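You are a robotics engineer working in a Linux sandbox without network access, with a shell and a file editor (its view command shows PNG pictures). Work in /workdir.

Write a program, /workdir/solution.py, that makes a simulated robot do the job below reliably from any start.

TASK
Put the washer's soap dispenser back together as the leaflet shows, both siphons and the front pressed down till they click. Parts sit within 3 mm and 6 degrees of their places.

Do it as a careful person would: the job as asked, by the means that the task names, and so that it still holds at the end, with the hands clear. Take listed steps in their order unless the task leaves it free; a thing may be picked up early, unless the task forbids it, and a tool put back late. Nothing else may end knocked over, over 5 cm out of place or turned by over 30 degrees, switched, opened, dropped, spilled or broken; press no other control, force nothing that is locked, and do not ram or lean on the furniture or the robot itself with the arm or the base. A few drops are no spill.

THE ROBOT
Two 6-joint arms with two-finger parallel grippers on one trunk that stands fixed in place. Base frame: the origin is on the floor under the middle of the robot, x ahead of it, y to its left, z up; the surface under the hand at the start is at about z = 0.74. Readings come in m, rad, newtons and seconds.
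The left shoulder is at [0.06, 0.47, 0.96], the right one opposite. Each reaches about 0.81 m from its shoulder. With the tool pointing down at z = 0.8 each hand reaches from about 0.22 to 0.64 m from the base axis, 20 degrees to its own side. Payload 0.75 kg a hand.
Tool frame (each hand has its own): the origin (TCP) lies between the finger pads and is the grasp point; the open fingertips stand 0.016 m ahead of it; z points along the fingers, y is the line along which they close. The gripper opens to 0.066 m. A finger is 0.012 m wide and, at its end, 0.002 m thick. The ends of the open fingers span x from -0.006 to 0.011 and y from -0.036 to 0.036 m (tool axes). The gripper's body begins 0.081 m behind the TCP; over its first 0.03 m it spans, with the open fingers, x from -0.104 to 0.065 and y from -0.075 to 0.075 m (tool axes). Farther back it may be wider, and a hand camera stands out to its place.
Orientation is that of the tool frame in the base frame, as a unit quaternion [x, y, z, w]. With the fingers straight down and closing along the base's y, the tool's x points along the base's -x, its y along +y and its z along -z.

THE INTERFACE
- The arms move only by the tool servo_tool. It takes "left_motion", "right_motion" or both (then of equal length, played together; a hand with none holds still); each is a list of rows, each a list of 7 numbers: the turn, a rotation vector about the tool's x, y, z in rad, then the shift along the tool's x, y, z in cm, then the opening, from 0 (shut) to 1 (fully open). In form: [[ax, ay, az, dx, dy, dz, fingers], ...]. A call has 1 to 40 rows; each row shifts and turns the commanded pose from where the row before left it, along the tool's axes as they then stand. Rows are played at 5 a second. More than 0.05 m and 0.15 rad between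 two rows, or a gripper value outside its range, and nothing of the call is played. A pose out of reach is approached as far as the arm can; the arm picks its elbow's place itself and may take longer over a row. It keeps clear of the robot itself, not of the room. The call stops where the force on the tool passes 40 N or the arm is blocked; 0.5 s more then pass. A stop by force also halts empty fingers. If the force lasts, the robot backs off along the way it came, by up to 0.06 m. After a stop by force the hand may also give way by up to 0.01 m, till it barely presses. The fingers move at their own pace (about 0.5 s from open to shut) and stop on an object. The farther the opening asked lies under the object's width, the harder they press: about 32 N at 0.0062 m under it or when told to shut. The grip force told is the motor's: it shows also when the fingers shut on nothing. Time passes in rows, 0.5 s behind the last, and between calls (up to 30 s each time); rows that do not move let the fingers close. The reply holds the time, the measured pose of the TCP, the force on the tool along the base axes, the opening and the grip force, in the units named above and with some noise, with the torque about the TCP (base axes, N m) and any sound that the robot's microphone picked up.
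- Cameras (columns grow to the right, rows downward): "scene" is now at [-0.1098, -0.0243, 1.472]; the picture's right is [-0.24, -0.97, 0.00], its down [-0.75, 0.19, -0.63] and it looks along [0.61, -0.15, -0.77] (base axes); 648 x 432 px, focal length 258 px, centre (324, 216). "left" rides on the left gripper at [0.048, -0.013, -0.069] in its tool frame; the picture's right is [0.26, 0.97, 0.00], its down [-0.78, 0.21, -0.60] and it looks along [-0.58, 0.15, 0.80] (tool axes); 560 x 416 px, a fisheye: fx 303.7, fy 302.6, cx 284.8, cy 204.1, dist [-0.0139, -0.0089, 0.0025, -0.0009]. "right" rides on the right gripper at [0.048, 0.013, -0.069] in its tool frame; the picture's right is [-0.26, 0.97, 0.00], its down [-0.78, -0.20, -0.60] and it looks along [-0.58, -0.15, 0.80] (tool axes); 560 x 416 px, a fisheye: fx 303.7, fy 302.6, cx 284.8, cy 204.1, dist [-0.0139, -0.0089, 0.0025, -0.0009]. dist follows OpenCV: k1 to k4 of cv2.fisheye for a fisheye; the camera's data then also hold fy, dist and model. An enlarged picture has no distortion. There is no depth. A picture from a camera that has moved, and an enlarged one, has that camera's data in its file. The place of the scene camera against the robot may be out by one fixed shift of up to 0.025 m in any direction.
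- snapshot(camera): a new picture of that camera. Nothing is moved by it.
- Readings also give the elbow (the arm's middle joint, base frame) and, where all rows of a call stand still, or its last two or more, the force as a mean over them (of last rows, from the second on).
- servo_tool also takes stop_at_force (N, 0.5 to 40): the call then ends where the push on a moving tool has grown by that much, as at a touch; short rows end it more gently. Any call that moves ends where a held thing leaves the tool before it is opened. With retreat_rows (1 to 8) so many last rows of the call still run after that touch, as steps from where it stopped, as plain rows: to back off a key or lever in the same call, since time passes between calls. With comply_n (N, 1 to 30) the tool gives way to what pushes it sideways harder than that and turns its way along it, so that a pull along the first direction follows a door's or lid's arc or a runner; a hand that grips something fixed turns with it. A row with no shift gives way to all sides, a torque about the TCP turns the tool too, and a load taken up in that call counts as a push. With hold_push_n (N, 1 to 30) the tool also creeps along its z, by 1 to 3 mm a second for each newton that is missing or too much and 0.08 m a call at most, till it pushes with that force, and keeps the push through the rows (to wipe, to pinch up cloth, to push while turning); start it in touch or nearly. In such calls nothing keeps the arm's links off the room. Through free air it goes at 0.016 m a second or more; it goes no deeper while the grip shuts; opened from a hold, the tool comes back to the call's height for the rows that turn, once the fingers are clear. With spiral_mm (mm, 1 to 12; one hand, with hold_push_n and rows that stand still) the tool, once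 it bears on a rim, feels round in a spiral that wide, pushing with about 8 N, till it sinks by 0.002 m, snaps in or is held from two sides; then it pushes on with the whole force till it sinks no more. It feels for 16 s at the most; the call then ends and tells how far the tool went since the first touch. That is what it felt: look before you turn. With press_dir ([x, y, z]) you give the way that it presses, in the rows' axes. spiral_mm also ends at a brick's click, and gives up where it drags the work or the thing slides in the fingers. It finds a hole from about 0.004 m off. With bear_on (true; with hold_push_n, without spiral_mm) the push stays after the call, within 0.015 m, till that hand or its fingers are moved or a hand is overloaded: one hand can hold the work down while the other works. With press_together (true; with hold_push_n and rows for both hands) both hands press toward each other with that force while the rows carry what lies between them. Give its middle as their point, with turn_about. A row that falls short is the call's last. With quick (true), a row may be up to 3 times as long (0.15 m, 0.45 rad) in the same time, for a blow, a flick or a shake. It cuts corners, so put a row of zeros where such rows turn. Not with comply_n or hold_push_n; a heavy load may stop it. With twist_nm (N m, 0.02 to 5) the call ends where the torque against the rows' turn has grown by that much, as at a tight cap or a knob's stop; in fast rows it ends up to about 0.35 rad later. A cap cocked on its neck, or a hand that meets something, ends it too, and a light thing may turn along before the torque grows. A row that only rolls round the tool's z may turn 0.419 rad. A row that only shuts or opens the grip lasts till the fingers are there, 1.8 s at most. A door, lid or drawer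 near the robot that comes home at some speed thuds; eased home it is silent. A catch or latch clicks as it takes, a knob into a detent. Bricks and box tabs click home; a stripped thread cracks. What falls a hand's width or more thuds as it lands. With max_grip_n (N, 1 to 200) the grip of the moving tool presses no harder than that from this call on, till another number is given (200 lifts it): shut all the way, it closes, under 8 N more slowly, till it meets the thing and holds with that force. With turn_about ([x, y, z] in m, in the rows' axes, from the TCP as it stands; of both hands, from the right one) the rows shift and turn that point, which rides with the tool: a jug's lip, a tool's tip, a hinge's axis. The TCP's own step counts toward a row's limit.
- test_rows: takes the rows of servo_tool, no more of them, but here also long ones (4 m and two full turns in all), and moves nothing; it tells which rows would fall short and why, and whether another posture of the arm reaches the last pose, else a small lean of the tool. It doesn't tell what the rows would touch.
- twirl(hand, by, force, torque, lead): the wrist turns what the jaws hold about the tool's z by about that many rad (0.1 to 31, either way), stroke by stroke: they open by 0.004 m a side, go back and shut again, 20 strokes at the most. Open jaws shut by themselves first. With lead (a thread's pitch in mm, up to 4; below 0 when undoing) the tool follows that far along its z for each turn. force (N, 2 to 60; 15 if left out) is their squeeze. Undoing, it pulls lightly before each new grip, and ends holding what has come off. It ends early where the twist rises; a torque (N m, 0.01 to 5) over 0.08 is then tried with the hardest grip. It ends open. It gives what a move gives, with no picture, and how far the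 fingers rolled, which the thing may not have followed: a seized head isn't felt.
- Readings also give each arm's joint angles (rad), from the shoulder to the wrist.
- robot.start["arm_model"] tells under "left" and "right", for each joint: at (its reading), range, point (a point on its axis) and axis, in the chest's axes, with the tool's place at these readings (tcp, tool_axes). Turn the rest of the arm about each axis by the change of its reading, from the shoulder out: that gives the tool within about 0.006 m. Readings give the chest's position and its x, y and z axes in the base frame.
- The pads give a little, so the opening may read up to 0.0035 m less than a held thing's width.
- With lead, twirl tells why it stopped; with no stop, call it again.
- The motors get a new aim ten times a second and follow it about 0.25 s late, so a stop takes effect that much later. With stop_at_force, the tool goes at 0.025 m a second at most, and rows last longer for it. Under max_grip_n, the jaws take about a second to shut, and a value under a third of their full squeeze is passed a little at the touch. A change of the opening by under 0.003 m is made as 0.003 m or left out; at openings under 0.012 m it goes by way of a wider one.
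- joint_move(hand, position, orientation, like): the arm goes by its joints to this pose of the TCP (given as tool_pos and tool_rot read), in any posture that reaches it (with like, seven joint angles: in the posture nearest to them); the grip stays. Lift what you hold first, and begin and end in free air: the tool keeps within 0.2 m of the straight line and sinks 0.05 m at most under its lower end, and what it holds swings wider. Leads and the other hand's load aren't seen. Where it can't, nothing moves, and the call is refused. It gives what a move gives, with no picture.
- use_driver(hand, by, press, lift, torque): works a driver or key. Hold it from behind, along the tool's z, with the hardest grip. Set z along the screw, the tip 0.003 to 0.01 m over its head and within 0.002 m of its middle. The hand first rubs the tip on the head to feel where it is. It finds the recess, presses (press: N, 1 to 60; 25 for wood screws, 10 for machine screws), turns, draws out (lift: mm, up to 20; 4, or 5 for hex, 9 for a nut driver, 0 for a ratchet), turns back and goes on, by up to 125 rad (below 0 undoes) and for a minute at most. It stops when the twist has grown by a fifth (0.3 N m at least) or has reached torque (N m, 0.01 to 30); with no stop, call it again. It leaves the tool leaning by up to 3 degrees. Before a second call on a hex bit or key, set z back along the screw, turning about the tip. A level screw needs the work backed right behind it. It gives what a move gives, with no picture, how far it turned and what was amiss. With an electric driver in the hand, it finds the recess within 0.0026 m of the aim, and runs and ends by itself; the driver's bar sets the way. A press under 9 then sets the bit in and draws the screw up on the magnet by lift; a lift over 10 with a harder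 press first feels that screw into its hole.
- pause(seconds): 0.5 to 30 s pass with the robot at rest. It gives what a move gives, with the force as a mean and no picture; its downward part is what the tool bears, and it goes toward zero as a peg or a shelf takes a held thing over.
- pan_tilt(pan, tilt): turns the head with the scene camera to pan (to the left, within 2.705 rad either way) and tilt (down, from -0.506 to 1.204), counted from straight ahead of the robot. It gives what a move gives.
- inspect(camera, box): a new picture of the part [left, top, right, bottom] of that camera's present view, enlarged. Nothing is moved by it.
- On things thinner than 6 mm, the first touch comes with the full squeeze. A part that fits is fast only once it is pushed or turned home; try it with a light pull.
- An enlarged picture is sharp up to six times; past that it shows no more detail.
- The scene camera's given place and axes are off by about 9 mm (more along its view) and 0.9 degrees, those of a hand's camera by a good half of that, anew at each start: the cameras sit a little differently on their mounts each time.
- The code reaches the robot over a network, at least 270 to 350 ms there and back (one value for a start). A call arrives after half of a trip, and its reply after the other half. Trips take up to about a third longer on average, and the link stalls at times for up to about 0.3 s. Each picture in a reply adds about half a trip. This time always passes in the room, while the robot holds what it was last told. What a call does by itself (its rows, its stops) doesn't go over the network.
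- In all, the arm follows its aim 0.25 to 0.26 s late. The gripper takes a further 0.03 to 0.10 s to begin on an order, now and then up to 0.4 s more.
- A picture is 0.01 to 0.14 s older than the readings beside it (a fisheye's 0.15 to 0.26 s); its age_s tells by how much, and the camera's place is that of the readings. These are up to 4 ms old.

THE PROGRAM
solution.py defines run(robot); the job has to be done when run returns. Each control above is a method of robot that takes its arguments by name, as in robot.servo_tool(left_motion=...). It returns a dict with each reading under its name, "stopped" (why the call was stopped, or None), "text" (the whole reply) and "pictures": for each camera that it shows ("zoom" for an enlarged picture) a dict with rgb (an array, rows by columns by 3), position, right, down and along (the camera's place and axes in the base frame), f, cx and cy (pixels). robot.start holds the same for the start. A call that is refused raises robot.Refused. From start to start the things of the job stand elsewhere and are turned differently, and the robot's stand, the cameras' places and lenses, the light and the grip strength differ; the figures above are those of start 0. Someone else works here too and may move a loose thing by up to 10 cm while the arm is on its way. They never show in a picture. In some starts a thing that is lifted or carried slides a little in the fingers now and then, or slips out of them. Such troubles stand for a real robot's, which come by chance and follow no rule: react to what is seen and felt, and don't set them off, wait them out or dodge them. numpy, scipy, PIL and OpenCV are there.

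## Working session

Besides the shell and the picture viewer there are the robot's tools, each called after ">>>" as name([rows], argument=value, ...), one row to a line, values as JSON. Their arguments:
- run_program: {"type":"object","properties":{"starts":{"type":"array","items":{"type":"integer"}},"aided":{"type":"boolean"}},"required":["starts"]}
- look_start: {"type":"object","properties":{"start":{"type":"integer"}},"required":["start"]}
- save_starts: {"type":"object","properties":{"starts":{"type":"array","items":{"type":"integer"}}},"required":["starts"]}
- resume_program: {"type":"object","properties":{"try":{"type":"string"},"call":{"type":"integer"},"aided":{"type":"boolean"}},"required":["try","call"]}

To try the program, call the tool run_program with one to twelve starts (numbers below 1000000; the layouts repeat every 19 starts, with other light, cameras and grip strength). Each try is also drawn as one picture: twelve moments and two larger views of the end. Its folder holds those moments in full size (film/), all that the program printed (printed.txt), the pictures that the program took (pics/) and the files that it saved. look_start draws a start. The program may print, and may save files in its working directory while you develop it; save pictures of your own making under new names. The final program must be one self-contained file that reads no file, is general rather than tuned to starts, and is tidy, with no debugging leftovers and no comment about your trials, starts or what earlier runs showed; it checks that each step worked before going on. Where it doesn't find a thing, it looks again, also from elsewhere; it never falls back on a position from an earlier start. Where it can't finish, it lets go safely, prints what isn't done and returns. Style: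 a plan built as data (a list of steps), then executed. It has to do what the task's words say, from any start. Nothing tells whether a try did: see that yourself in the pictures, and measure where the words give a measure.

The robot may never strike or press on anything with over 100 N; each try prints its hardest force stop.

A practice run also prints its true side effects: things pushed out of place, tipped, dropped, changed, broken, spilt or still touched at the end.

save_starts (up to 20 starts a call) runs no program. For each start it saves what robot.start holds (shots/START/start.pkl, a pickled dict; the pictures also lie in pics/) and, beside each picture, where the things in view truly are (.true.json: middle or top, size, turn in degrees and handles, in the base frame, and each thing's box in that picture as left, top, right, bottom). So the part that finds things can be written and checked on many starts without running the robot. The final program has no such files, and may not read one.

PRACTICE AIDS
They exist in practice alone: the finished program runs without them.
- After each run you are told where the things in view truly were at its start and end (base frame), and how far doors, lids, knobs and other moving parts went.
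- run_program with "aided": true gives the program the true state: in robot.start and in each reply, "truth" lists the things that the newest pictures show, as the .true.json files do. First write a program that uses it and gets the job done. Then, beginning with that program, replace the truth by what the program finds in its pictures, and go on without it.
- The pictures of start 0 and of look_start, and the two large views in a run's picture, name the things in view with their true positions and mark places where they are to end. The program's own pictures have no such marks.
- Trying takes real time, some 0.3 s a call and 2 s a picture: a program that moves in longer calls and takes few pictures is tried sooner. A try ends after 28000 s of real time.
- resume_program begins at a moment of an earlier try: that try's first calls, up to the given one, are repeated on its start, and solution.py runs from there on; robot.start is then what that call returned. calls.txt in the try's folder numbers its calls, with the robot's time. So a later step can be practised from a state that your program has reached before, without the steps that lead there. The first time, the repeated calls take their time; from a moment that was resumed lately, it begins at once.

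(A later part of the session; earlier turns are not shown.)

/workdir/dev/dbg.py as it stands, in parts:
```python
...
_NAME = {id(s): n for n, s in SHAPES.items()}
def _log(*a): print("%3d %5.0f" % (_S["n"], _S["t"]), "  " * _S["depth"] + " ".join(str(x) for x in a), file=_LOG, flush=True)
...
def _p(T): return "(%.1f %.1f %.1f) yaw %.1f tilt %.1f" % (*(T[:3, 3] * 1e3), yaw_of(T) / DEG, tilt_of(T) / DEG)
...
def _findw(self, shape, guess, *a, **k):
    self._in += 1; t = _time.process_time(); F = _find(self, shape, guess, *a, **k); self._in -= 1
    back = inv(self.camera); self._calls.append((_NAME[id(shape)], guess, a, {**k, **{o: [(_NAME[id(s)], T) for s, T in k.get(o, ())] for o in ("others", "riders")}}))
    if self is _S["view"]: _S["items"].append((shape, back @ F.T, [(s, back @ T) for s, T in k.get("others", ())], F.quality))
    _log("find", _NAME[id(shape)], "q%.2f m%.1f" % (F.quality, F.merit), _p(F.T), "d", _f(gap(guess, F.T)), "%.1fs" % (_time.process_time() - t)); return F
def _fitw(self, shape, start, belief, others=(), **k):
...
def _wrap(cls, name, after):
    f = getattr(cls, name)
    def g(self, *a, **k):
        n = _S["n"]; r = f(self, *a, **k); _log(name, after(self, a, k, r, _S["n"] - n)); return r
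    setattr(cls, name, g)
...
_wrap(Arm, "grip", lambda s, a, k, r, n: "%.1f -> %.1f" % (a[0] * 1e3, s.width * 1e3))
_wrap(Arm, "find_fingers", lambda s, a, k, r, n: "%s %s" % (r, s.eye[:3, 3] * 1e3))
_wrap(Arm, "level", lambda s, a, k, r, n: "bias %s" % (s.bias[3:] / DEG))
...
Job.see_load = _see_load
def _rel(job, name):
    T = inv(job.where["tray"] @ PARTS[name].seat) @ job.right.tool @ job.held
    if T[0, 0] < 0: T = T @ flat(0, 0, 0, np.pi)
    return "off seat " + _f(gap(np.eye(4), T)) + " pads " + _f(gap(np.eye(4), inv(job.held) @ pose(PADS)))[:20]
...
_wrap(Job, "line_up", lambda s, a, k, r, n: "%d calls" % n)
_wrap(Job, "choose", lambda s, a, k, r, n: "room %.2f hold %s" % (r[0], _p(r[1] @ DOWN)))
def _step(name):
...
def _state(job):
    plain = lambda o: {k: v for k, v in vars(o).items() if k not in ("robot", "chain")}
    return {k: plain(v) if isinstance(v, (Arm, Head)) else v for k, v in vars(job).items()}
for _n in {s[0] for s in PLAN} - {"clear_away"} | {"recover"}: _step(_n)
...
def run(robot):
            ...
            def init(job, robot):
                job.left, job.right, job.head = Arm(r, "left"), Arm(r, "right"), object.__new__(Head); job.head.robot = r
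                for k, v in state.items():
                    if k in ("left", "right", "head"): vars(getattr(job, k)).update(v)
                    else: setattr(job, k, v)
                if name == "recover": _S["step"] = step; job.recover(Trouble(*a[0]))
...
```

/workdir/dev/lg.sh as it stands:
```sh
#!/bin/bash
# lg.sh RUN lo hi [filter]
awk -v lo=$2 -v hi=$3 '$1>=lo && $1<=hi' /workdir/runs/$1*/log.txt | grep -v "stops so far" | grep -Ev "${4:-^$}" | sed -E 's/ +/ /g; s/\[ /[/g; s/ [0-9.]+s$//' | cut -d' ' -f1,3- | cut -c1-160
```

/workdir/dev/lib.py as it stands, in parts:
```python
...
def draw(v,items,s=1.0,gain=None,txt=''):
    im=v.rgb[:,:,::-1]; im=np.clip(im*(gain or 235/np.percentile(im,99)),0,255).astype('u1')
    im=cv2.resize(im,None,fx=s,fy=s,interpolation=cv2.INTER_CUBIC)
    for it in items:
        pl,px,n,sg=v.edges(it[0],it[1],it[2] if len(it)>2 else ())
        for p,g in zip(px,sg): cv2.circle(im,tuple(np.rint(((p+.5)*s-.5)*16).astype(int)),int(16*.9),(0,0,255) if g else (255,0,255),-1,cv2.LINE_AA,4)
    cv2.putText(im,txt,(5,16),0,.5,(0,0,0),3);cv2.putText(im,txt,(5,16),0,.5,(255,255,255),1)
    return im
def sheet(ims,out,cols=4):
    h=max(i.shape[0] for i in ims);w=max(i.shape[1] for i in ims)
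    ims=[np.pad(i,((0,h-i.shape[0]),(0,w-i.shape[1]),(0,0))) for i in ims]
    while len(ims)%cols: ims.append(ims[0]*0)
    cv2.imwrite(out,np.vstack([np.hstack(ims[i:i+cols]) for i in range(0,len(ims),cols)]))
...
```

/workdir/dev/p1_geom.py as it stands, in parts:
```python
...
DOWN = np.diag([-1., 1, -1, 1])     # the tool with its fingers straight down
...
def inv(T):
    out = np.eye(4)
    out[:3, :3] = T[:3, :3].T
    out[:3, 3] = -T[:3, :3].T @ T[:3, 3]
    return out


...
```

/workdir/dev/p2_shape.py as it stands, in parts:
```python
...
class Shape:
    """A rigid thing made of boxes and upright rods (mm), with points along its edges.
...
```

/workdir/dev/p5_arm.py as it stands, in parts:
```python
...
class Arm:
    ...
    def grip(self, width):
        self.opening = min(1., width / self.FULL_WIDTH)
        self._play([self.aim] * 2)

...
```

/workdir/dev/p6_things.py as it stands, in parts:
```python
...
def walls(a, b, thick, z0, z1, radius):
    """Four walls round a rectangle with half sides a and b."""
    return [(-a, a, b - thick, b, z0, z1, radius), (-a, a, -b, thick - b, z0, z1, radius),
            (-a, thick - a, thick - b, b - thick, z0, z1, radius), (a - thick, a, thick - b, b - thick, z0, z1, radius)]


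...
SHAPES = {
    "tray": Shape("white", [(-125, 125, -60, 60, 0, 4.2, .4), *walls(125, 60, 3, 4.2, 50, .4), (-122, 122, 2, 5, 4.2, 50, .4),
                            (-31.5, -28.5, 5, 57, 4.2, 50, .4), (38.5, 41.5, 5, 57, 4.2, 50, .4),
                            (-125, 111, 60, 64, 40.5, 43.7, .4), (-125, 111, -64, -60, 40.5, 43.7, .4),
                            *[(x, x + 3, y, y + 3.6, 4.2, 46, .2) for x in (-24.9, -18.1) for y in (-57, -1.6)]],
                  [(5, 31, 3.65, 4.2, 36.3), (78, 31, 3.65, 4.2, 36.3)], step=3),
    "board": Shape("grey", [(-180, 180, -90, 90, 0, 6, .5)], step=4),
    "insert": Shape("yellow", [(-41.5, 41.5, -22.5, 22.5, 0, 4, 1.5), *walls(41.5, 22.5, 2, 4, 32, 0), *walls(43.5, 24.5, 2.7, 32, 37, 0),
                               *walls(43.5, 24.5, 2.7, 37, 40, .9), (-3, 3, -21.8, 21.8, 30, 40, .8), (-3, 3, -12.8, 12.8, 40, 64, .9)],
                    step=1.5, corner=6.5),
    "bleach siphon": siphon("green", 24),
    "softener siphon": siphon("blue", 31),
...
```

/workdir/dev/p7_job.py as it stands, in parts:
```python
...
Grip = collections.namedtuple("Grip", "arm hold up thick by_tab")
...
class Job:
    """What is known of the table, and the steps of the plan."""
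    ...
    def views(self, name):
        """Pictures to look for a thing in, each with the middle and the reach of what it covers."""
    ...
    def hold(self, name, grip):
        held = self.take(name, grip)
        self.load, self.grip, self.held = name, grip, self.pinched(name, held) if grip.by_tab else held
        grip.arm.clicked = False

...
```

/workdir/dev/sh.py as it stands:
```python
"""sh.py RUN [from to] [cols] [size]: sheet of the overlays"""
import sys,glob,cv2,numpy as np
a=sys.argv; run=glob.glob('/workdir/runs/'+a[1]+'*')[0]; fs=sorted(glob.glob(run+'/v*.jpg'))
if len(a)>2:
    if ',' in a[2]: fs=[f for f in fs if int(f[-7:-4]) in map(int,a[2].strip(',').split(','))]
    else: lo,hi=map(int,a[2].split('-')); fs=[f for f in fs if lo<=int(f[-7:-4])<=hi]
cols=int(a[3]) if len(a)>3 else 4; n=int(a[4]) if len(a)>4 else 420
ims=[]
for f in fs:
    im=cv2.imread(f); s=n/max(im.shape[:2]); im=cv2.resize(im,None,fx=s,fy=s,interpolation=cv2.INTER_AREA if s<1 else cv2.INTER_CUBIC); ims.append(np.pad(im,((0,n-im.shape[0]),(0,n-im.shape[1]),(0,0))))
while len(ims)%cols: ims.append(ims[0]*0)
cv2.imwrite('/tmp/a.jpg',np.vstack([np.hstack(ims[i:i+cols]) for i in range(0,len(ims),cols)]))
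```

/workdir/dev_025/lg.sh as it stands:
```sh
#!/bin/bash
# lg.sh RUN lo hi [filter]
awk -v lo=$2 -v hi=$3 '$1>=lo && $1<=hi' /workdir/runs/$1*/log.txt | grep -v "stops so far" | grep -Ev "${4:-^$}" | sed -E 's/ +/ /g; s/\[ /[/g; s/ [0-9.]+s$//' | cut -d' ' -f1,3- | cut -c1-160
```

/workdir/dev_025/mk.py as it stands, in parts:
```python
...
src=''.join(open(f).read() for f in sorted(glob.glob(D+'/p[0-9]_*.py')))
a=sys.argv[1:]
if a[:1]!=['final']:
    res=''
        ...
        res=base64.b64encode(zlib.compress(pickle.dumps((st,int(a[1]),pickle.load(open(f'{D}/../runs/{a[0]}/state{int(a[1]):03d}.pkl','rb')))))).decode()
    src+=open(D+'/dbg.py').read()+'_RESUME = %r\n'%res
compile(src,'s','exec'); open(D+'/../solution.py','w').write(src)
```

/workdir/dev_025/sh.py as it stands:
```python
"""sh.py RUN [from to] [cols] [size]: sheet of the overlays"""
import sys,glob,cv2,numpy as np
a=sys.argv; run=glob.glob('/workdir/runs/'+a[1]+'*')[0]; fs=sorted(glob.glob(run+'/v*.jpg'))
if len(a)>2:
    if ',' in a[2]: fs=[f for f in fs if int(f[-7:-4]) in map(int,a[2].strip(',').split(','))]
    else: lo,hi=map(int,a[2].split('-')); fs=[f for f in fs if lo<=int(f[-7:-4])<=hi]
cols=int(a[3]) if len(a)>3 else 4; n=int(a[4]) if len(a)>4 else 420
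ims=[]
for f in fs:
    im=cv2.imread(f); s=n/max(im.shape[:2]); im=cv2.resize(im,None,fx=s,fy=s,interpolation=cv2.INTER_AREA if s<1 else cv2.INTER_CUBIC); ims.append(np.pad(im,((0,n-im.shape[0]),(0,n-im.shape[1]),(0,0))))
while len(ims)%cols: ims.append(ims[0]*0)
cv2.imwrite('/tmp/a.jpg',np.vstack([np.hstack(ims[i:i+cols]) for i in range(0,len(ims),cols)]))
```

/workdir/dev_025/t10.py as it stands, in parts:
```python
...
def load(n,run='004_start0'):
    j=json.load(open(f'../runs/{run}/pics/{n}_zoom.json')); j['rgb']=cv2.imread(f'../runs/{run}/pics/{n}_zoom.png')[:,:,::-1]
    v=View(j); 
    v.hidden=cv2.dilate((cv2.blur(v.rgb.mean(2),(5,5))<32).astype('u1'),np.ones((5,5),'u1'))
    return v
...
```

```bash
cd /workdir/dev; python3 - <<'E'
s=open('p6_things.py').read()
old=s[s.index('    "insert": Shape('):s.index('    "bleach siphon": siphon')]
new='''    "insert": Shape("yellow", [(-43.5, 43.5, -24.5, 24.5, 0, 30, 3), *walls(43.5, 24.5, 2.7, 30, 37, 0), *walls(43.5, 24.5, 2.7, 37, 40, .9),
                               (-3, 3, -21.8, 21.8, 30.5, 40, .8), (-3, 3, -12.8, 12.8, 40, 64, .9)], step=1.5, corner=6.5, draft=1.7),
'''
open('p6_things.py','w').write(s.replace(old,new))

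s=open('dbg.py').read()
s=s.replace('job.right.tool @ job.held','job.grip.arm.tool @ job.held')
s=s.replace('''_wrap(Job, "choose", lambda s, a, k, r, n: "room %.2f hold %s" % (r[0], _p(r[1] @ DOWN)))''',
'''_wrap(Job, "choose", lambda s, a, k, r, n: r and "%s tab %s thick %.1f hold %s tool %s" % (r.arm.side, r.by_tab, r.thick * 1e3, r.hold[:3, 3] * 1e3, _p(s.where[a[0]] @ r.hold @ DOWN)))
_wrap(Job, "hand_over", lambda s, a, k, r, n: "done")''')
s=s.replace('"%s %s" % (r, s.eye[:3, 3] * 1e3)','"%.2f %s" % (s.sureness, s.eye[:3, 3] * 1e3)')
s=s.replace('''    if self is _S["view"]: _S["items"].append((shape, back @ F.T, [(s, back @ T) for s, T in k.get("others", ())], F.quality))
    _log("find",''','''    if _S.get("quiet"): return F
    others = a[4] if len(a) > 4 else k.get("others", ())
    if self is _S["view"]: _S["items"].append((shape, back @ F.T, [(s, back @ T) for s, T in others], F.quality))
    _log("find",''')
s=s.replace('''self._calls.append((_NAME[id(shape)], guess, a, {**k,''','''self._calls.append((_NAME[id(shape)], guess, a[:4], {**k,''').replace('''for s, T in k.get(o, ())] for o in ("others", "riders")}}))''','''for s, T in (a[i] if len(a) > i else k.get(o, ()))] for i, o in ((4, "others"), (5, "riders"))}}))''')
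s=s.replace('''    return {k: plain(v) if isinstance(v, (Arm, Head)) else v for k, v in vars(job).items()}''',
'''    return {k: plain(v) if isinstance(v, (Arm, Head)) else (v.arm.side, *v[1:]) if isinstance(v, Grip) else v for k, v in vars(job).items()}''')
s=s.replace('''                    else: setattr(job, k, v)''','''                    elif k == "grip" and v: job.grip = Grip(getattr(job, v[0]), *v[1:])
                    else: setattr(job, k, v)''')
s=s.replace('''def _rel(job, name):''','''_scan = Job.scan
def _scanw(self, view, name, *a, **k):
    _S["quiet"] = True; t = _time.process_time()
    try: R = _scan(self, view, name, *a, **k)
    finally: _S["quiet"] = False
    for F in R[:3] if isinstance(R, list) else [R]: _log("find", name, "q%.2f m%.2f" % (F.quality, F.merit), _p(F.T), "scan %.1fs" % (_time.process_time() - t))
    F = R[0] if isinstance(R, list) else R
    if view is _S["view"]: _S["items"].append((SHAPES[name], inv(view.camera) @ F.T, [], F.quality))
    return R
Job.scan = _scanw
def _rel(job, name):''')
open('dbg.py','w').write(s)
s=open('mk.py').read()
s=s.replace("a=sys.argv[1:]\n","a=[x for x in sys.argv[1:] if x[0]!='+']; extra=[x[1:] for x in sys.argv[1:] if x[0]=='+']\n").replace("    src+=open(D+'/dbg.py').read()+'_RESUME = %r\\n'%res","    src+=open(D+'/dbg.py').read()+'_RESUME = %r\\n'%res\n    for x in extra: src+=open(f'{D}/x_{x}.py').read() if '=' not in x else x+'\\n'")
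open('mk.py','w').write(s)
E
cat mk.py; python3 mk.py; python3 - <<'E'
import json,glob
f=sorted(glob.glob('/workdir/shots/*/pics/*scene.true.json')+glob.glob('/workdir/shots/*/*scene.true.json'))[0]; print(json.dumps(json.load(open(f)))[:2500])
E
```

```text
"""mk.py [final | RUN CALL]: builds solution.py"""
import sys,glob,pickle,base64,zlib,os,re
D=os.path.dirname(os.path.abspath(__file__))
src=''.join(open(f).read() for f in sorted(glob.glob(D+'/p[0-9]_*.py')))
a=[x for x in sys.argv[1:] if x[0]!='+']; extra=[x[1:] for x in sys.argv[1:] if x[0]=='+']
if a[:1]!=['final']:
    res=''
    if a:
        st=pickle.load(open(f'{D}/../runs/{a[0]}/start.pkl','rb'))
        res=base64.b64encode(zlib.compress(pickle.dumps((st,int(a[1]),pickle.load(open(f'{D}/../runs/{a[0]}/state{int(a[1]):03d}.pkl','rb')))))).decode()
    src+=open(D+'/dbg.py').read()+'_RESUME = %r\n'%res
    for x in extra: src+=open(f'{D}/x_{x}.py').read() if '=' not in x else x+'\n'
compile(src,'s','exec'); open(D+'/../solution.py','w').write(src)
{"time_s": 0.0, "things": [{"name": "soap dispenser", "centre": [0.447, 0.073, 0.765], "size": [0.25, 0.128, 0.05], "yaw": -164.0, "tilt": 0, "foot_top_z": [0.74, 0.79], "box": [225, 197, 286, 270]}, {"name": "soap divider", "centre": [0.429, -0.348, 0.778], "size": [0.006, 0.058, 0.064], "yaw": -82.0, "tilt": 0, "foot_top_z": [0.746, 0.81], "box": [366, 202, 375, 221]}, {"name": "prewash insert", "centre": [0.448, -0.154, 0.778], "size": [0.087, 0.049, 0.064], "yaw": -97.0, "tilt": 0, "foot_top_z": [0.746, 0.81], "box": [305, 208, 331, 227]}, {"name": "bleach siphon", "centre": [0.364, -0.247, 0.774], "size": [0.048, 0.048, 0.056], "yaw": 76.0, "tilt": 0, "foot_top_z": [0.746, 0.802], "box": [343, 223, 357, 237]}, {"name": "softener siphon", "centre": [0.442, -0.257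, 0.774], "size": [0.062, 0.048, 0.056], "yaw": -172.0, "tilt": 0, "foot_top_z": [0.746, 0.802], "box": [336, 204, 356, 219]}, {"name": "dispenser front", "centre": [0.439, -0.422, 0.786], "size": [0.026, 0.16, 0.08], "yaw": -82.0, "tilt": 0, "foot_top_z": [0.746, 0.825], "box": [376, 181, 406, 225]}, {"name": "draining board", "centre": [0.421, -0.291, 0.752], "size": [0.36, 0.18, 0.024], "yaw": -82.0, "tilt": 0, "foot_top_z": [0.74, 0.764], "box": [302, 194, 410, 256]}, {"name": "network plug", "centre": [0.566, -0.538, 0.746], "size": [0.015, 0.013, 0.048], "yaw": 90.0, "tilt": 90, "foot_top_z": [0.74, 0.753], "box": [397, 179, 404, 187]}, {"name": "dispenser leaflet", "centre": [0.767, -0.15, 0.873], "size": [0.42, 0.193, 0.265], "yaw": -81.0, "tilt": 0, "foot_top_z": [0.74, 1.005], "box": [235, 94, 350, 195]}, {"name": "network plug", "centre": [0.566, -0.582, 0.746], "size": [0.015, 0.013, 0.048], "yaw": 90.0, "tilt": 90, "foot_top_z": [0.74, 0.753], "box": [406, 177, 413, 186]}, {"name": "bottom letter boxes door", "centre": [0.547, -0.706, 1.07], "handles": [[0.43, -0.676, 1.058]], "moves": "turns", "axis": [0.0, 0.0, -1.0], "pivot": [0.698, -0.7, 1.07], "now": 0.0, "shut_open": [0.0, 105.0], "box": [441, 66, 518, 120]}, {"name": "power plug", "centre": [0.568, -0.638, 0.745], "size": [0.011, 0.011, 0.045], "yaw": 90.0, "tilt": 90, "foot_top_z": [0.74, 0.751]}]}
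```

>>> run_program(starts=[15,20])

```text
start 15: the program ran to its end; ended at 973 s after 403 calls; force stops 0; side effects: none; picture: runs/027_start15/film.png
truly, at the start (base frame, m): soap dispenser middle [0.364, 0.156, 0.765], turned 102.0 degrees; soap divider middle [0.345, -0.298, 0.778], turned -90.0 degrees; prewash insert middle [0.345, -0.118, 0.778], turned -90.0 degrees; bleach siphon middle [0.315, -0.229, 0.774], turned 150.0 degrees; softener siphon middle [0.389, -0.225, 0.774], turned -90.0 degrees; dispenser front middle [0.345, -0.372, 0.786], turned -90.0 degrees; draining board middle [0.345, -0.24, 0.752], turned -90.0 degrees; network plug middle [0.466, -0.438, 0.746], turned 90.0 degrees; bottom letter boxes door middle [0.447, -0.606, 1.07], turned to 0.0 degrees (shut 0.0, open 105.0); network plug middle [0.466, -0.482, 0.746], turned 90.0 degrees
truly, at the end (base frame, m): soap dispenser middle [0.374, 0.049, 0.765], turned -180.0 degrees; soap divider middle [0.394, 0.076, 0.776], turned 0.0 degrees; prewash insert middle [0.451, 0.017, 0.776], turned -179.0 degrees; bleach siphon middle [0.369, 0.018, 0.775], turned 0.0 degrees; softener siphon middle [0.296, 0.017, 0.775], turned 1.0 degrees; dispenser front middle [0.243, 0.048, 0.78], turned -180.0 degrees; bottom letter boxes door middle [0.447, -0.606, 1.07], turned to 0.0 degrees (shut 0.0, open 105.0); network plug middle [0.466, -0.438, 0.746], turned 90.0 degrees; network plug middle [0.466, -0.482, 0.746], turned 90.0 degrees; third letter boxes door middle [0.447, -0.606, 1.21], turned to 0.0 degrees (shut 0.0, open 105.0); draining board middle [0.345, -0.24, 0.752], turned -90.0 degrees; power plug middle [0.468, -0.538, 0.745], turned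 90.0 degrees; teal t-shirt middle [0.53, 0.533, 0.781], its own corners (two of the hem, then the upper outer ends) [[0.594, 0.533, 0.746], [0.533, 0.53, 0.746], [0.495, 0.627, 0.746], [0.58, 0.452, 0.746]], the middle of its top edge [0.455, 0.562, 0.751], 18% lying open; blue network lead middle [0.598, -0.46, 0.743]; power plug middle [0.468, -0.582, 0.745], turned 90.0 degrees; black power lead middle [0.598, -0.56, 0.742]
truly, parts that move: bottom letter boxes door turns from 0 (shut) to 105 (open) degrees: 0 at the start, 0 to 0 on the way, 0 at the end; third letter boxes door turns from 0 (shut) to 105 (open) degrees: 0 at the start, 0 to 0 on the way, 0 at the end
Trouble: the tray is not where it was
Trouble: the front does not go into its seat
The dispenser is put together.

start 20: the program ran to its end; ended at 666 s after 265 calls; force stops 0; side effects: none; picture: runs/027_start20/film.png
truly, at the start (base frame, m): soap dispenser middle [0.395, 0.146, 0.765], turned 0.0 degrees; soap divider middle [0.356, -0.314, 0.778], turned -93.0 degrees; prewash insert middle [0.42, -0.096, 0.778], turned 134.0 degrees; bleach siphon middle [0.331, -0.256, 0.774], turned 141.0 degrees; softener siphon middle [0.404, -0.243, 0.774], turned -93.0 degrees; dispenser front middle [0.353, -0.388, 0.786], turned -93.0 degrees; draining board middle [0.359, -0.256, 0.752], turned -93.0 degrees
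truly, at the end (base frame, m): soap dispenser middle [0.366, 0.018, 0.765], turned -179.0 degrees; soap divider middle [0.386, 0.047, 0.776], turned 1.0 degrees; prewash insert middle [0.442, -0.011, 0.776], turned -178.0 degrees; bleach siphon middle [0.362, -0.013, 0.775], turned 1.0 degrees; softener siphon middle [0.289, -0.014, 0.775], turned -180.0 degrees; dispenser front middle [0.235, 0.016, 0.78], turned -179.0 degrees; bottom letter boxes door middle [0.497, -0.656, 1.07], turned to 0.0 degrees (shut 0.0, open 105.0); draining board middle [0.361, -0.256, 0.752], turned -93.0 degrees; network plug middle [0.516, -0.488, 0.746], turned 90.0 degrees; teal t-shirt middle [0.58, 0.483, 0.781], its own corners (two of the hem, then the upper outer ends) [[0.644, 0.483, 0.746], [0.583, 0.48, 0.746], [0.545, 0.577, 0.746], [0.63, 0.402, 0.746]], the middle of its top edge [0.505, 0.512, 0.751], 18% lying open; network plug middle [0.516, -0.532, 0.746], turned 90.0 degrees; third letter boxes door middle [0.497, -0.656, 1.21], turned to 0.0 degrees (shut 0.0, open 105.0); power plug middle [0.518, -0.588, 0.745], turned 90.0 degrees; blue network lead middle [0.648, -0.51, 0.743]; power plug middle [0.518, -0.632, 0.745], turned 90.0 degrees; washing tub middle [0.665, 0.49, 0.777], turned 0.0 degrees
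truly, parts that move: bottom letter boxes door turns from 0 (shut) to 105 (open) degrees: 0 at the start, 0 to 0 on the way, 0 at the end; third letter boxes door turns from 0 (shut) to 105 (open) degrees: 0 at the start, 0 to 0 on the way, 0 at the end
The dispenser is put together.
```

```bash
cd /workdir; python3 dev/sm.py 27; grep -n "TROUBLE" runs/027_start15/log.txt
```

```text
# 027_start15 403   973
     9 survey t0.85 p0.72 | 
    11 bring_tr t0.07 | @ 16 the tray is not where it was
    16 recover t0.86 | 
    19 bring_tr t0.50 | 
    42 insert p0.74 h0.65 t0.73 | z52 L14(-0.6,-0.3) s-0 s-0 s-0 s-1 press4 [1 -1 -1 -0 -1 1]
    81 bleach s p0.72 h0.74 t0.74 | z53 L5(0.6,0.) s-1 s-1 s0 click12
   112 softener p0.74 h0.69 t0.69 | z47 z50 L17(-0.2,-1.1) s0 s1 s-0 click18
   161 divider p0.70 h0.71 t0.63 | z66 z72 L5(0.,0.3) s-0 s-1 s-0 s-1 press4 [0 0 -1 -0 -0 -0]
   192 front p0.64 h0.45 t0.71 | z66 z64 z62 L11(4.9,2.6) s-3 s-8 s-6 s-4 s-4 s-4 s-4 s-4 s-4 s-4 s-4 s-4 s2 z59 z57 L12(4.6,0.) s-5 s-4 s-4 s-4 s-4 s-3 s-3 s-2 s-8 s-8 s-9 s-9 s-8 s-8 s-8 s-8 s-8 s-8 s-8 s6 z54 z51 L16(2.7,-0.) s-4 s-13 s-13 s-13 s-13 s-13 s-13 s-13 s-13 s-12 s-13 s-12 s1 z54 L14(4.8,-1.1) s-8 s-8 s-8 s-8 s-8 s-8 s-8 s-8 s-8 s-8 s-8 s1 @323 the front does not go into its seat
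   326 front h0.53 t0.71 | z68 z80 L11(4.8,-0.4) s-0 s0 s-4 s-4 s-4 s-5 s-5 s-5 s-5 s-5 s-5 s-5 s-5 s-5 s-4 s-5 s-1 L6(4.7,-0.5) s-0 s-1 s-6 s-5 s-5 s-5 s-5 s-4 s-4 s-4 s-4 s-3 s-3 s-3 s-2 s-4 s-7 s-7 s-7 s-7 s-7 s-7 s-7 s-7 s-7 s-7 s-7 click18
# 027_start20 265   666
     9 survey t0.80 p0.68 | 
    11 bring_tr t0.60 | 
    34 insert p0.72 h0.78 t0.73 | z49 L6(0.9,0.2) s0 s2 s-0 s-0 press4 [-2 1 -0 -1 0 1]
    67 bleach s p0.73 h0.66 t0.68 | z48 L6(-0.,-0.7) s-1 s-1 s-0 click20
   104 softener p0.73 h0.70 t0.67 | z48 L19(0.3,0.2) s-1 s-1 s0 click18
   155 divider p0.70 h0.76 t0.65 | z56 L8(-0.,0.8) s0 s0 s-0 s1 press4 [0 1 -1 -0 -0 -0]
   192 front p0.60 h0.53 t0.59 | z66 z64 z60 L15(4.,3.3) s-0 s-5 s-4 s-2 s-1 s-1 s-1 s-0 s-2 s-5 s-5 s-5 s-5 s-5 s-5 s-5 s-5 s-5 s-5 s-5 click24
25: 16    38   !! TROUBLE the tray is not where it was
411:323   793   !! TROUBLE the front does not go into its seat
```

```bash
cd /workdir; dev/lg.sh 027_start20 192 232 "_bear"; python3 dev/sh.py 027_start20 192-222 4 420
```

```text
192 find divider q0.74 m5.8 (390.5 39.3 738.8) yaw -179.9 tilt 0.1 d [-2.2 1.9 0. ] mm [0.2 -0. -0.4] deg
192 off_seat divider [0.1 1.2 -1.4] mm [-0. -0.1 -0.3] deg
192 == put_in front
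192 choose right tab True thick 18.0 hold [4. 3.5 75. ] tool (348.2 -398.2 823.3) yaw -2.4 tilt 1.1
193 grip 36.0 -> 35.7
194 move (347.3 -397.3 886.3) yaw -2.4 tilt 1.1 bend 2.20 miss [-1.8 3. 3.9] mm [0.8 -0.6 -0.2] deg
195 find front q0.85 m7.0 (352.7 -382.9 743.7) yaw -93.0 tilt 3.1 d [6.7 12.1 -4.5] mm [3.8 0.4 -0.6] deg
196 grip 36.0 -> 35.7
200 settle x4 bend 2.22 miss [0.6 -0.5 -0.2] mm [-0.1 0.1 0.2] deg
201 find front q0.71 m5.7 (354.8 -385.5 743.2) yaw -93.2 tilt 3.2 d [2.1 -2.6 -0.5] mm [0.1 0.7 -0.2] deg
203 settle x2 bend 2.21 miss [-0.7 0.3 -0.6] mm [-0.1 0. -0.1] deg
204 find front q0.69 m5.1 (352.7 -385.4 745.1) yaw -93.2 tilt 3.0 d [-2.1 0.1 1.9] mm [-0.2 -0.9 -0. ] deg
207 settle x3 bend 2.23 miss [-0.6 0.1 -0.4] mm [-0. -0. 0.1] deg
208 find front q0.73 m5.6 (352.8 -385.5 744.7) yaw -93.2 tilt 3.0 d [0.1 -0.1 -0.4] mm [-0. 0. -0.] deg
209 shift [0.3 1.3 -25.8] short [0.1 0.4 0.6] F [-0.5 -0.2 3.2]
210 find front q0.60 m4.3 (354.1 -387.4 744.1) yaw -93.3 tilt 2.9 d [1.3 -1.9 -0.5] mm [-0.1 0.4 -0.1] deg
211 grip 0.0 -> 17.5
212 move (354.7 -393.2 923.7) yaw -2.9 tilt 3.1 bend 2.12 miss [-0.4 -0.7 -1.9] mm [-0.2 -0. -0.1] deg
213 move (236.3 -41.8 923.2) yaw -89.5 tilt 0.4 bend 1.40 miss [4.5 -2.2 -3.5] mm [-0.7 -0.8 -0.4] deg
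214 fit front q0.82 first 0.82 d [0.2 -1.2 0.1] mm [0.6 -1.8 -0.4] deg
214 find tray q0.78 m9.4 (368.0 11.1 735.0) yaw -178.8 tilt 2.1 d [-2.6 0.6 -1. ] mm [-1.6 -1.4 0.7] deg
214 level bias [3.2 -0.7 -0. ]
214 see_both off seat [-7.8 55.7 110.7] mm [1. -1.3 -0.7] deg pads [3.5 -0. 66.3] mm 
215 move (229.7 9.6 923.2) yaw -89.2 tilt 1.5 bend 1.12 miss [6.4 -1. -6.2] mm [-1.2 -0.9 -0.6] deg
217 settle x2 bend 1.24 miss [-0.6 -0.5 -1.4] mm [0.1 -0.2 -0.2] deg
218 fit front q0.83 first 0.83 d [-0.3 0.1 0.4] mm [-0.2 0.4 0.1] deg
218 find tray q0.59 m7.2 (365.8 14.1 734.8) yaw -178.8 tilt 0.6 d [2.3 -2.1 1.3] mm [0.5 0.4 -0.1] deg
218 see_both off seat [7.4 -1.1 60.7] mm [0.2 0.7 -0.2] deg pads [3.4 -0.7 66.7] mm 
219 settle x1 bend 1.25 miss [-0.9 0.1 1. ] mm [0.1 -0.1 -0.2] deg
220 fit front q0.70 first 0.70 d [-1.3 0.1 -1. ] mm [-0.2 -2.1 0.1] deg
220 find tray q0.63 m7.2 (365.5 14.7 736.3) yaw -178.9 tilt 0.9 d [-0.3 0.6 1.4] mm [0.3 0.1 -0.1] deg
220 see_both off seat [5.2 2.4 52.9] mm [2.5 0.3 -0.3] deg pads [3.2 0.4 65.8] mm 
222 settle x2 bend 1.31 miss [0.3 -0.3 -1.2] mm [-0.1 0.1 0. ] deg
223 fit front q0.63 first 0.63 d [-3.7 0.2 -2.3] mm [-0.1 -3.5 -0.1] deg
223 find tray q0.64 m7.1 (365.5 14.6 736.4) yaw -179.1 tilt 1.2 d [-0.1 -0.1 0.2] mm [0.2 0.2 -0.2] deg
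223 see_both off seat [4.2 5.1 52.9] mm [3.9 0.1 0.3] deg pads [3.3 0.5 63.8] mm 
225 settle x2 bend 1.39 miss [0.4 -0.8 -0.6] mm [0.1 -0.1 -0. ] deg
226 fit front q0.54 first 0.54 d [-1.6 0.1 -1.9] mm [-0. -2.5 -0.1] deg
226 find tray q0.69 m7.9 (366.0 14.9 736.6) yaw -179.1 tilt 1.3 d [0.5 0.3 0.2] mm [0.2 -0. -0.1] deg
226 see_both off seat [4.3 3.6 53.5] mm [2.7 0. 0.1] deg pads [3.3 1.4 62.2] mm 
229 settle x3 bend 1.44 miss [0.3 -0.3 -1.3] mm [-0.3 -0.1 -0. ] deg
230 fit front q0.53 first 0.53 d [-1.7 0.1 -1.9] mm [-0.1 -2.1 -0.1] deg
230 find tray q0.71 m7.9 (366.2 14.9 736.6) yaw -179.2 tilt 1.4 d [0.3 0. -0. ] mm [0.1 -0.1 -0. ] deg
230 see_both off seat [4. 3.3 53.1] mm [2.6 0. 0.1] deg pads [3.3 1.6 60.5] mm 
230 line_up 15 calls
231 shift [-0.1 0.3 -14.1] short [-0.1 0.1 -0.3] F [0.8 1.2 2. ]
232 shift [5.9 0.4 -12.1] short [5.1 -3.8 -4.6] F [-4.6 -6.6 4.8]
```

View /tmp/a.jpg

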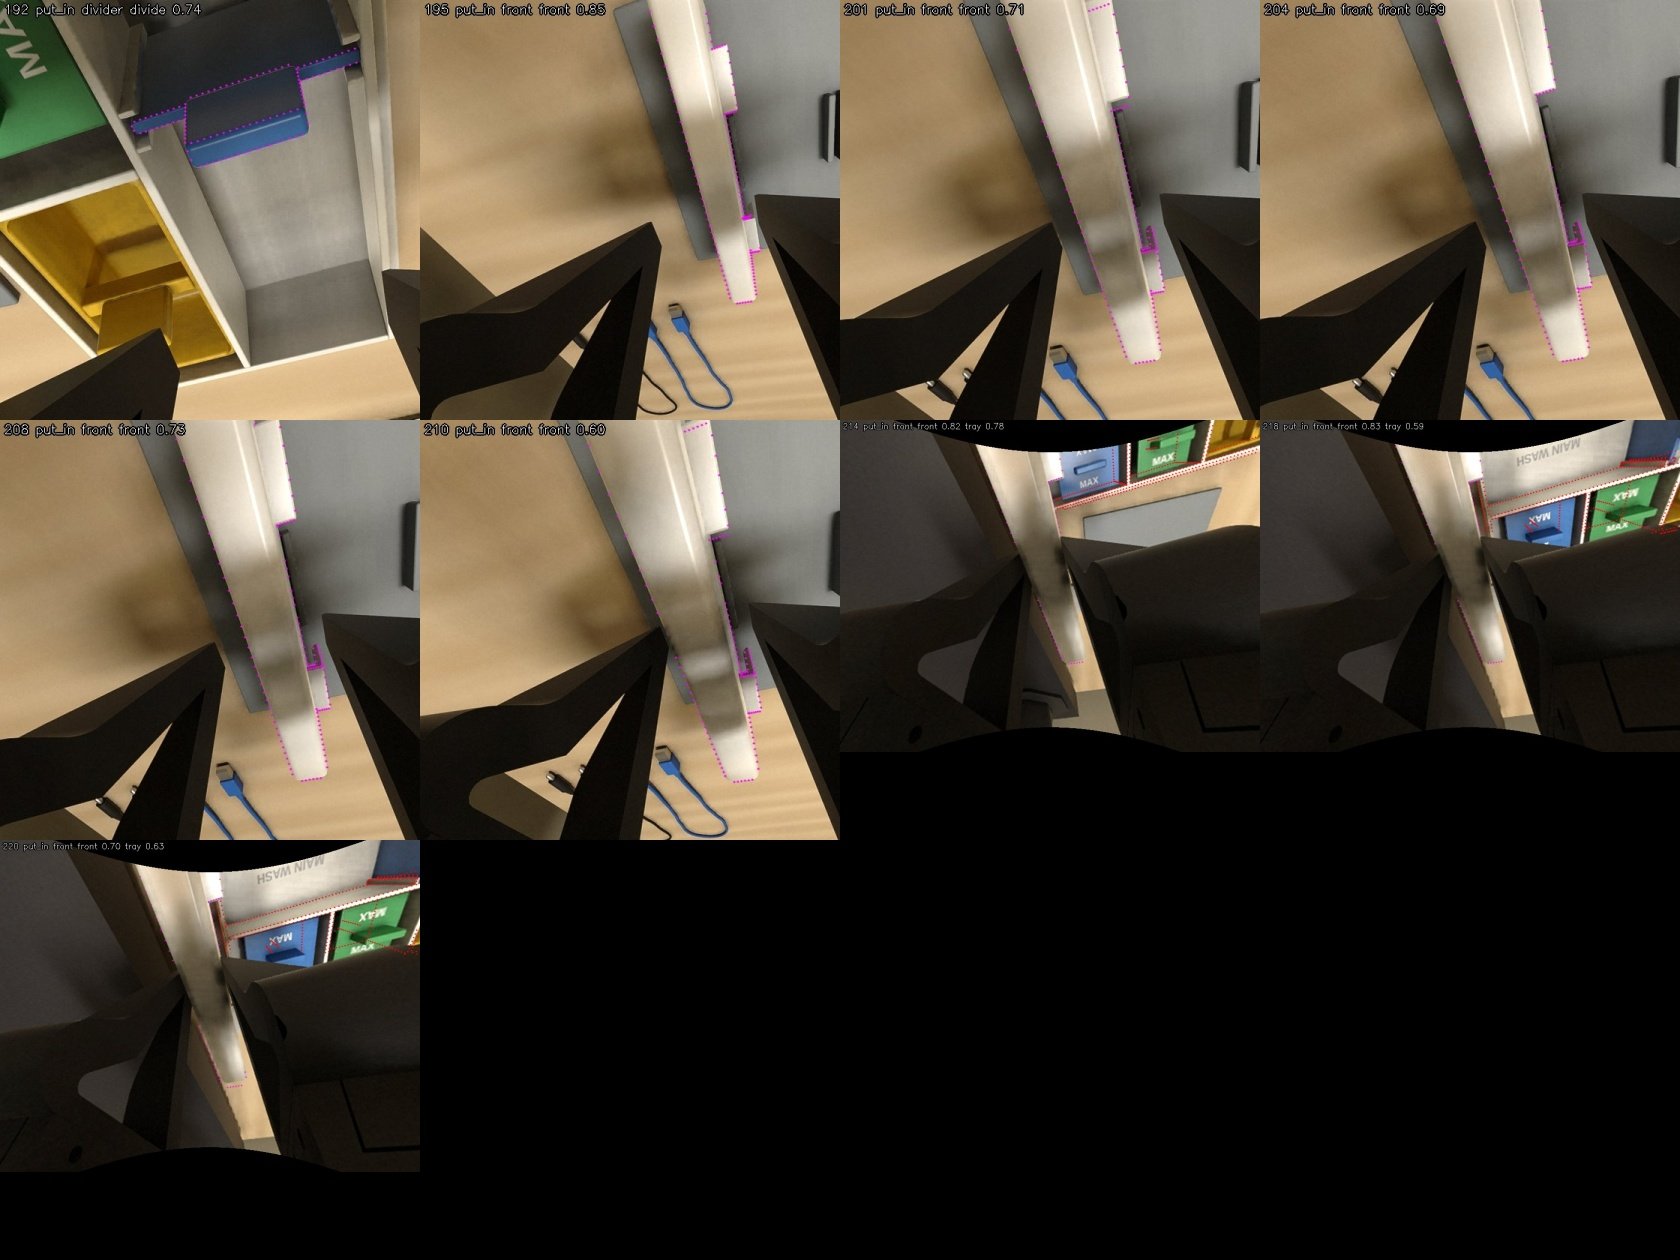

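```bash
cd /workdir/dev; cat > t27.py <<'E'
from lib import *
import sys
V=views(sys.argv[1]); ims=[]
for n in map(int,sys.argv[2].split(',')):
    v,c,it=V[n]; it=[i for i in it if i[0] is SHAPES['front']]
    a=draw(v,[i[:3] for i in it],1.6,txt=str(n))[0:900,430:830]; ims.append(a)
sheet(ims,'/tmp/a.jpg',4)
E
python3 t27.py 027_start20 214,218,220,226; diff ../dev_025/p6_things.py p6_things.py; diff <(grep -A18 "def see_load" ../dev_025/p7_job.py) <(grep -A18 "def see_load" p7_job.py); grep -n '"front": Shape' -A2 ../runs/026_start12/solution.py
```

```text
23,25c23,24
<     "insert": Shape("yellow", [(-41.5, 41.5, -22.5, 22.5, 0, 4, 1.5), *walls(41.5, 22.5, 2, 4, 32, 0), *walls(43.5, 24.5, 2.7, 32, 37, 0),
<                                *walls(43.5, 24.5, 2.7, 37, 40, .9), (-3, 3, -21.8, 21.8, 30, 40, .8), (-3, 3, -12.8, 12.8, 40, 64, .9)],
<                     step=1.5, corner=6.5),
---
>     "insert": Shape("yellow", [(-43.5, 43.5, -24.5, 24.5, 0, 30, 3), *walls(43.5, 24.5, 2.7, 30, 37, 0), *walls(43.5, 24.5, 2.7, 37, 40, .9),
>                                (-3, 3, -21.8, 21.8, 30.5, 40, .8), (-3, 3, -12.8, 12.8, 40, 64, .9)], step=1.5, corner=6.5, draft=1.7),
29,30c28,29
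<     "front": Shape("grey", [(-5, 13, -80, 80, 0, 80, 3.2), *[(-13, -5, y - 13.2, y + 13.2, 50.5, 53.7, .4) for y in (-43.1, 43.1)],
<                             *[(-13, -10.4, y - 13.2, y + 13.2, 27.6, 50.5, .4) for y in (-43.1, 43.1)]]),
---
>     "front": Shape("white", [(-5, 13, -80, 80, 0, 80, 3.2), *[(-13, -5, y - 13.2, y + 13.2, 50.5, 53.7, .4) for y in (-43.1, 43.1)],
>                             *[(-13, -10.4, y - 13.2, y + 13.2, 27.6, 50.5, .4) for y in (-43.1, 43.1)]], step=4, least=6),
3c3
<         arm, name, fits = self.right, self.load, []
---
>         arm, name, fits = self.grip.arm, self.load, []
733:    "front": Shape("white", [(-5, 13, -80, 80, 0, 80, 3.2), *[(-13, -5, y - 13.2, y + 13.2, 50.5, 53.7, .4) for y in (-43.1, 43.1)],
734-                            *[(-13, -10.4, y - 13.2, y + 13.2, 27.6, 50.5, .4) for y in (-43.1, 43.1)]], step=4, least=6),
735-}
```

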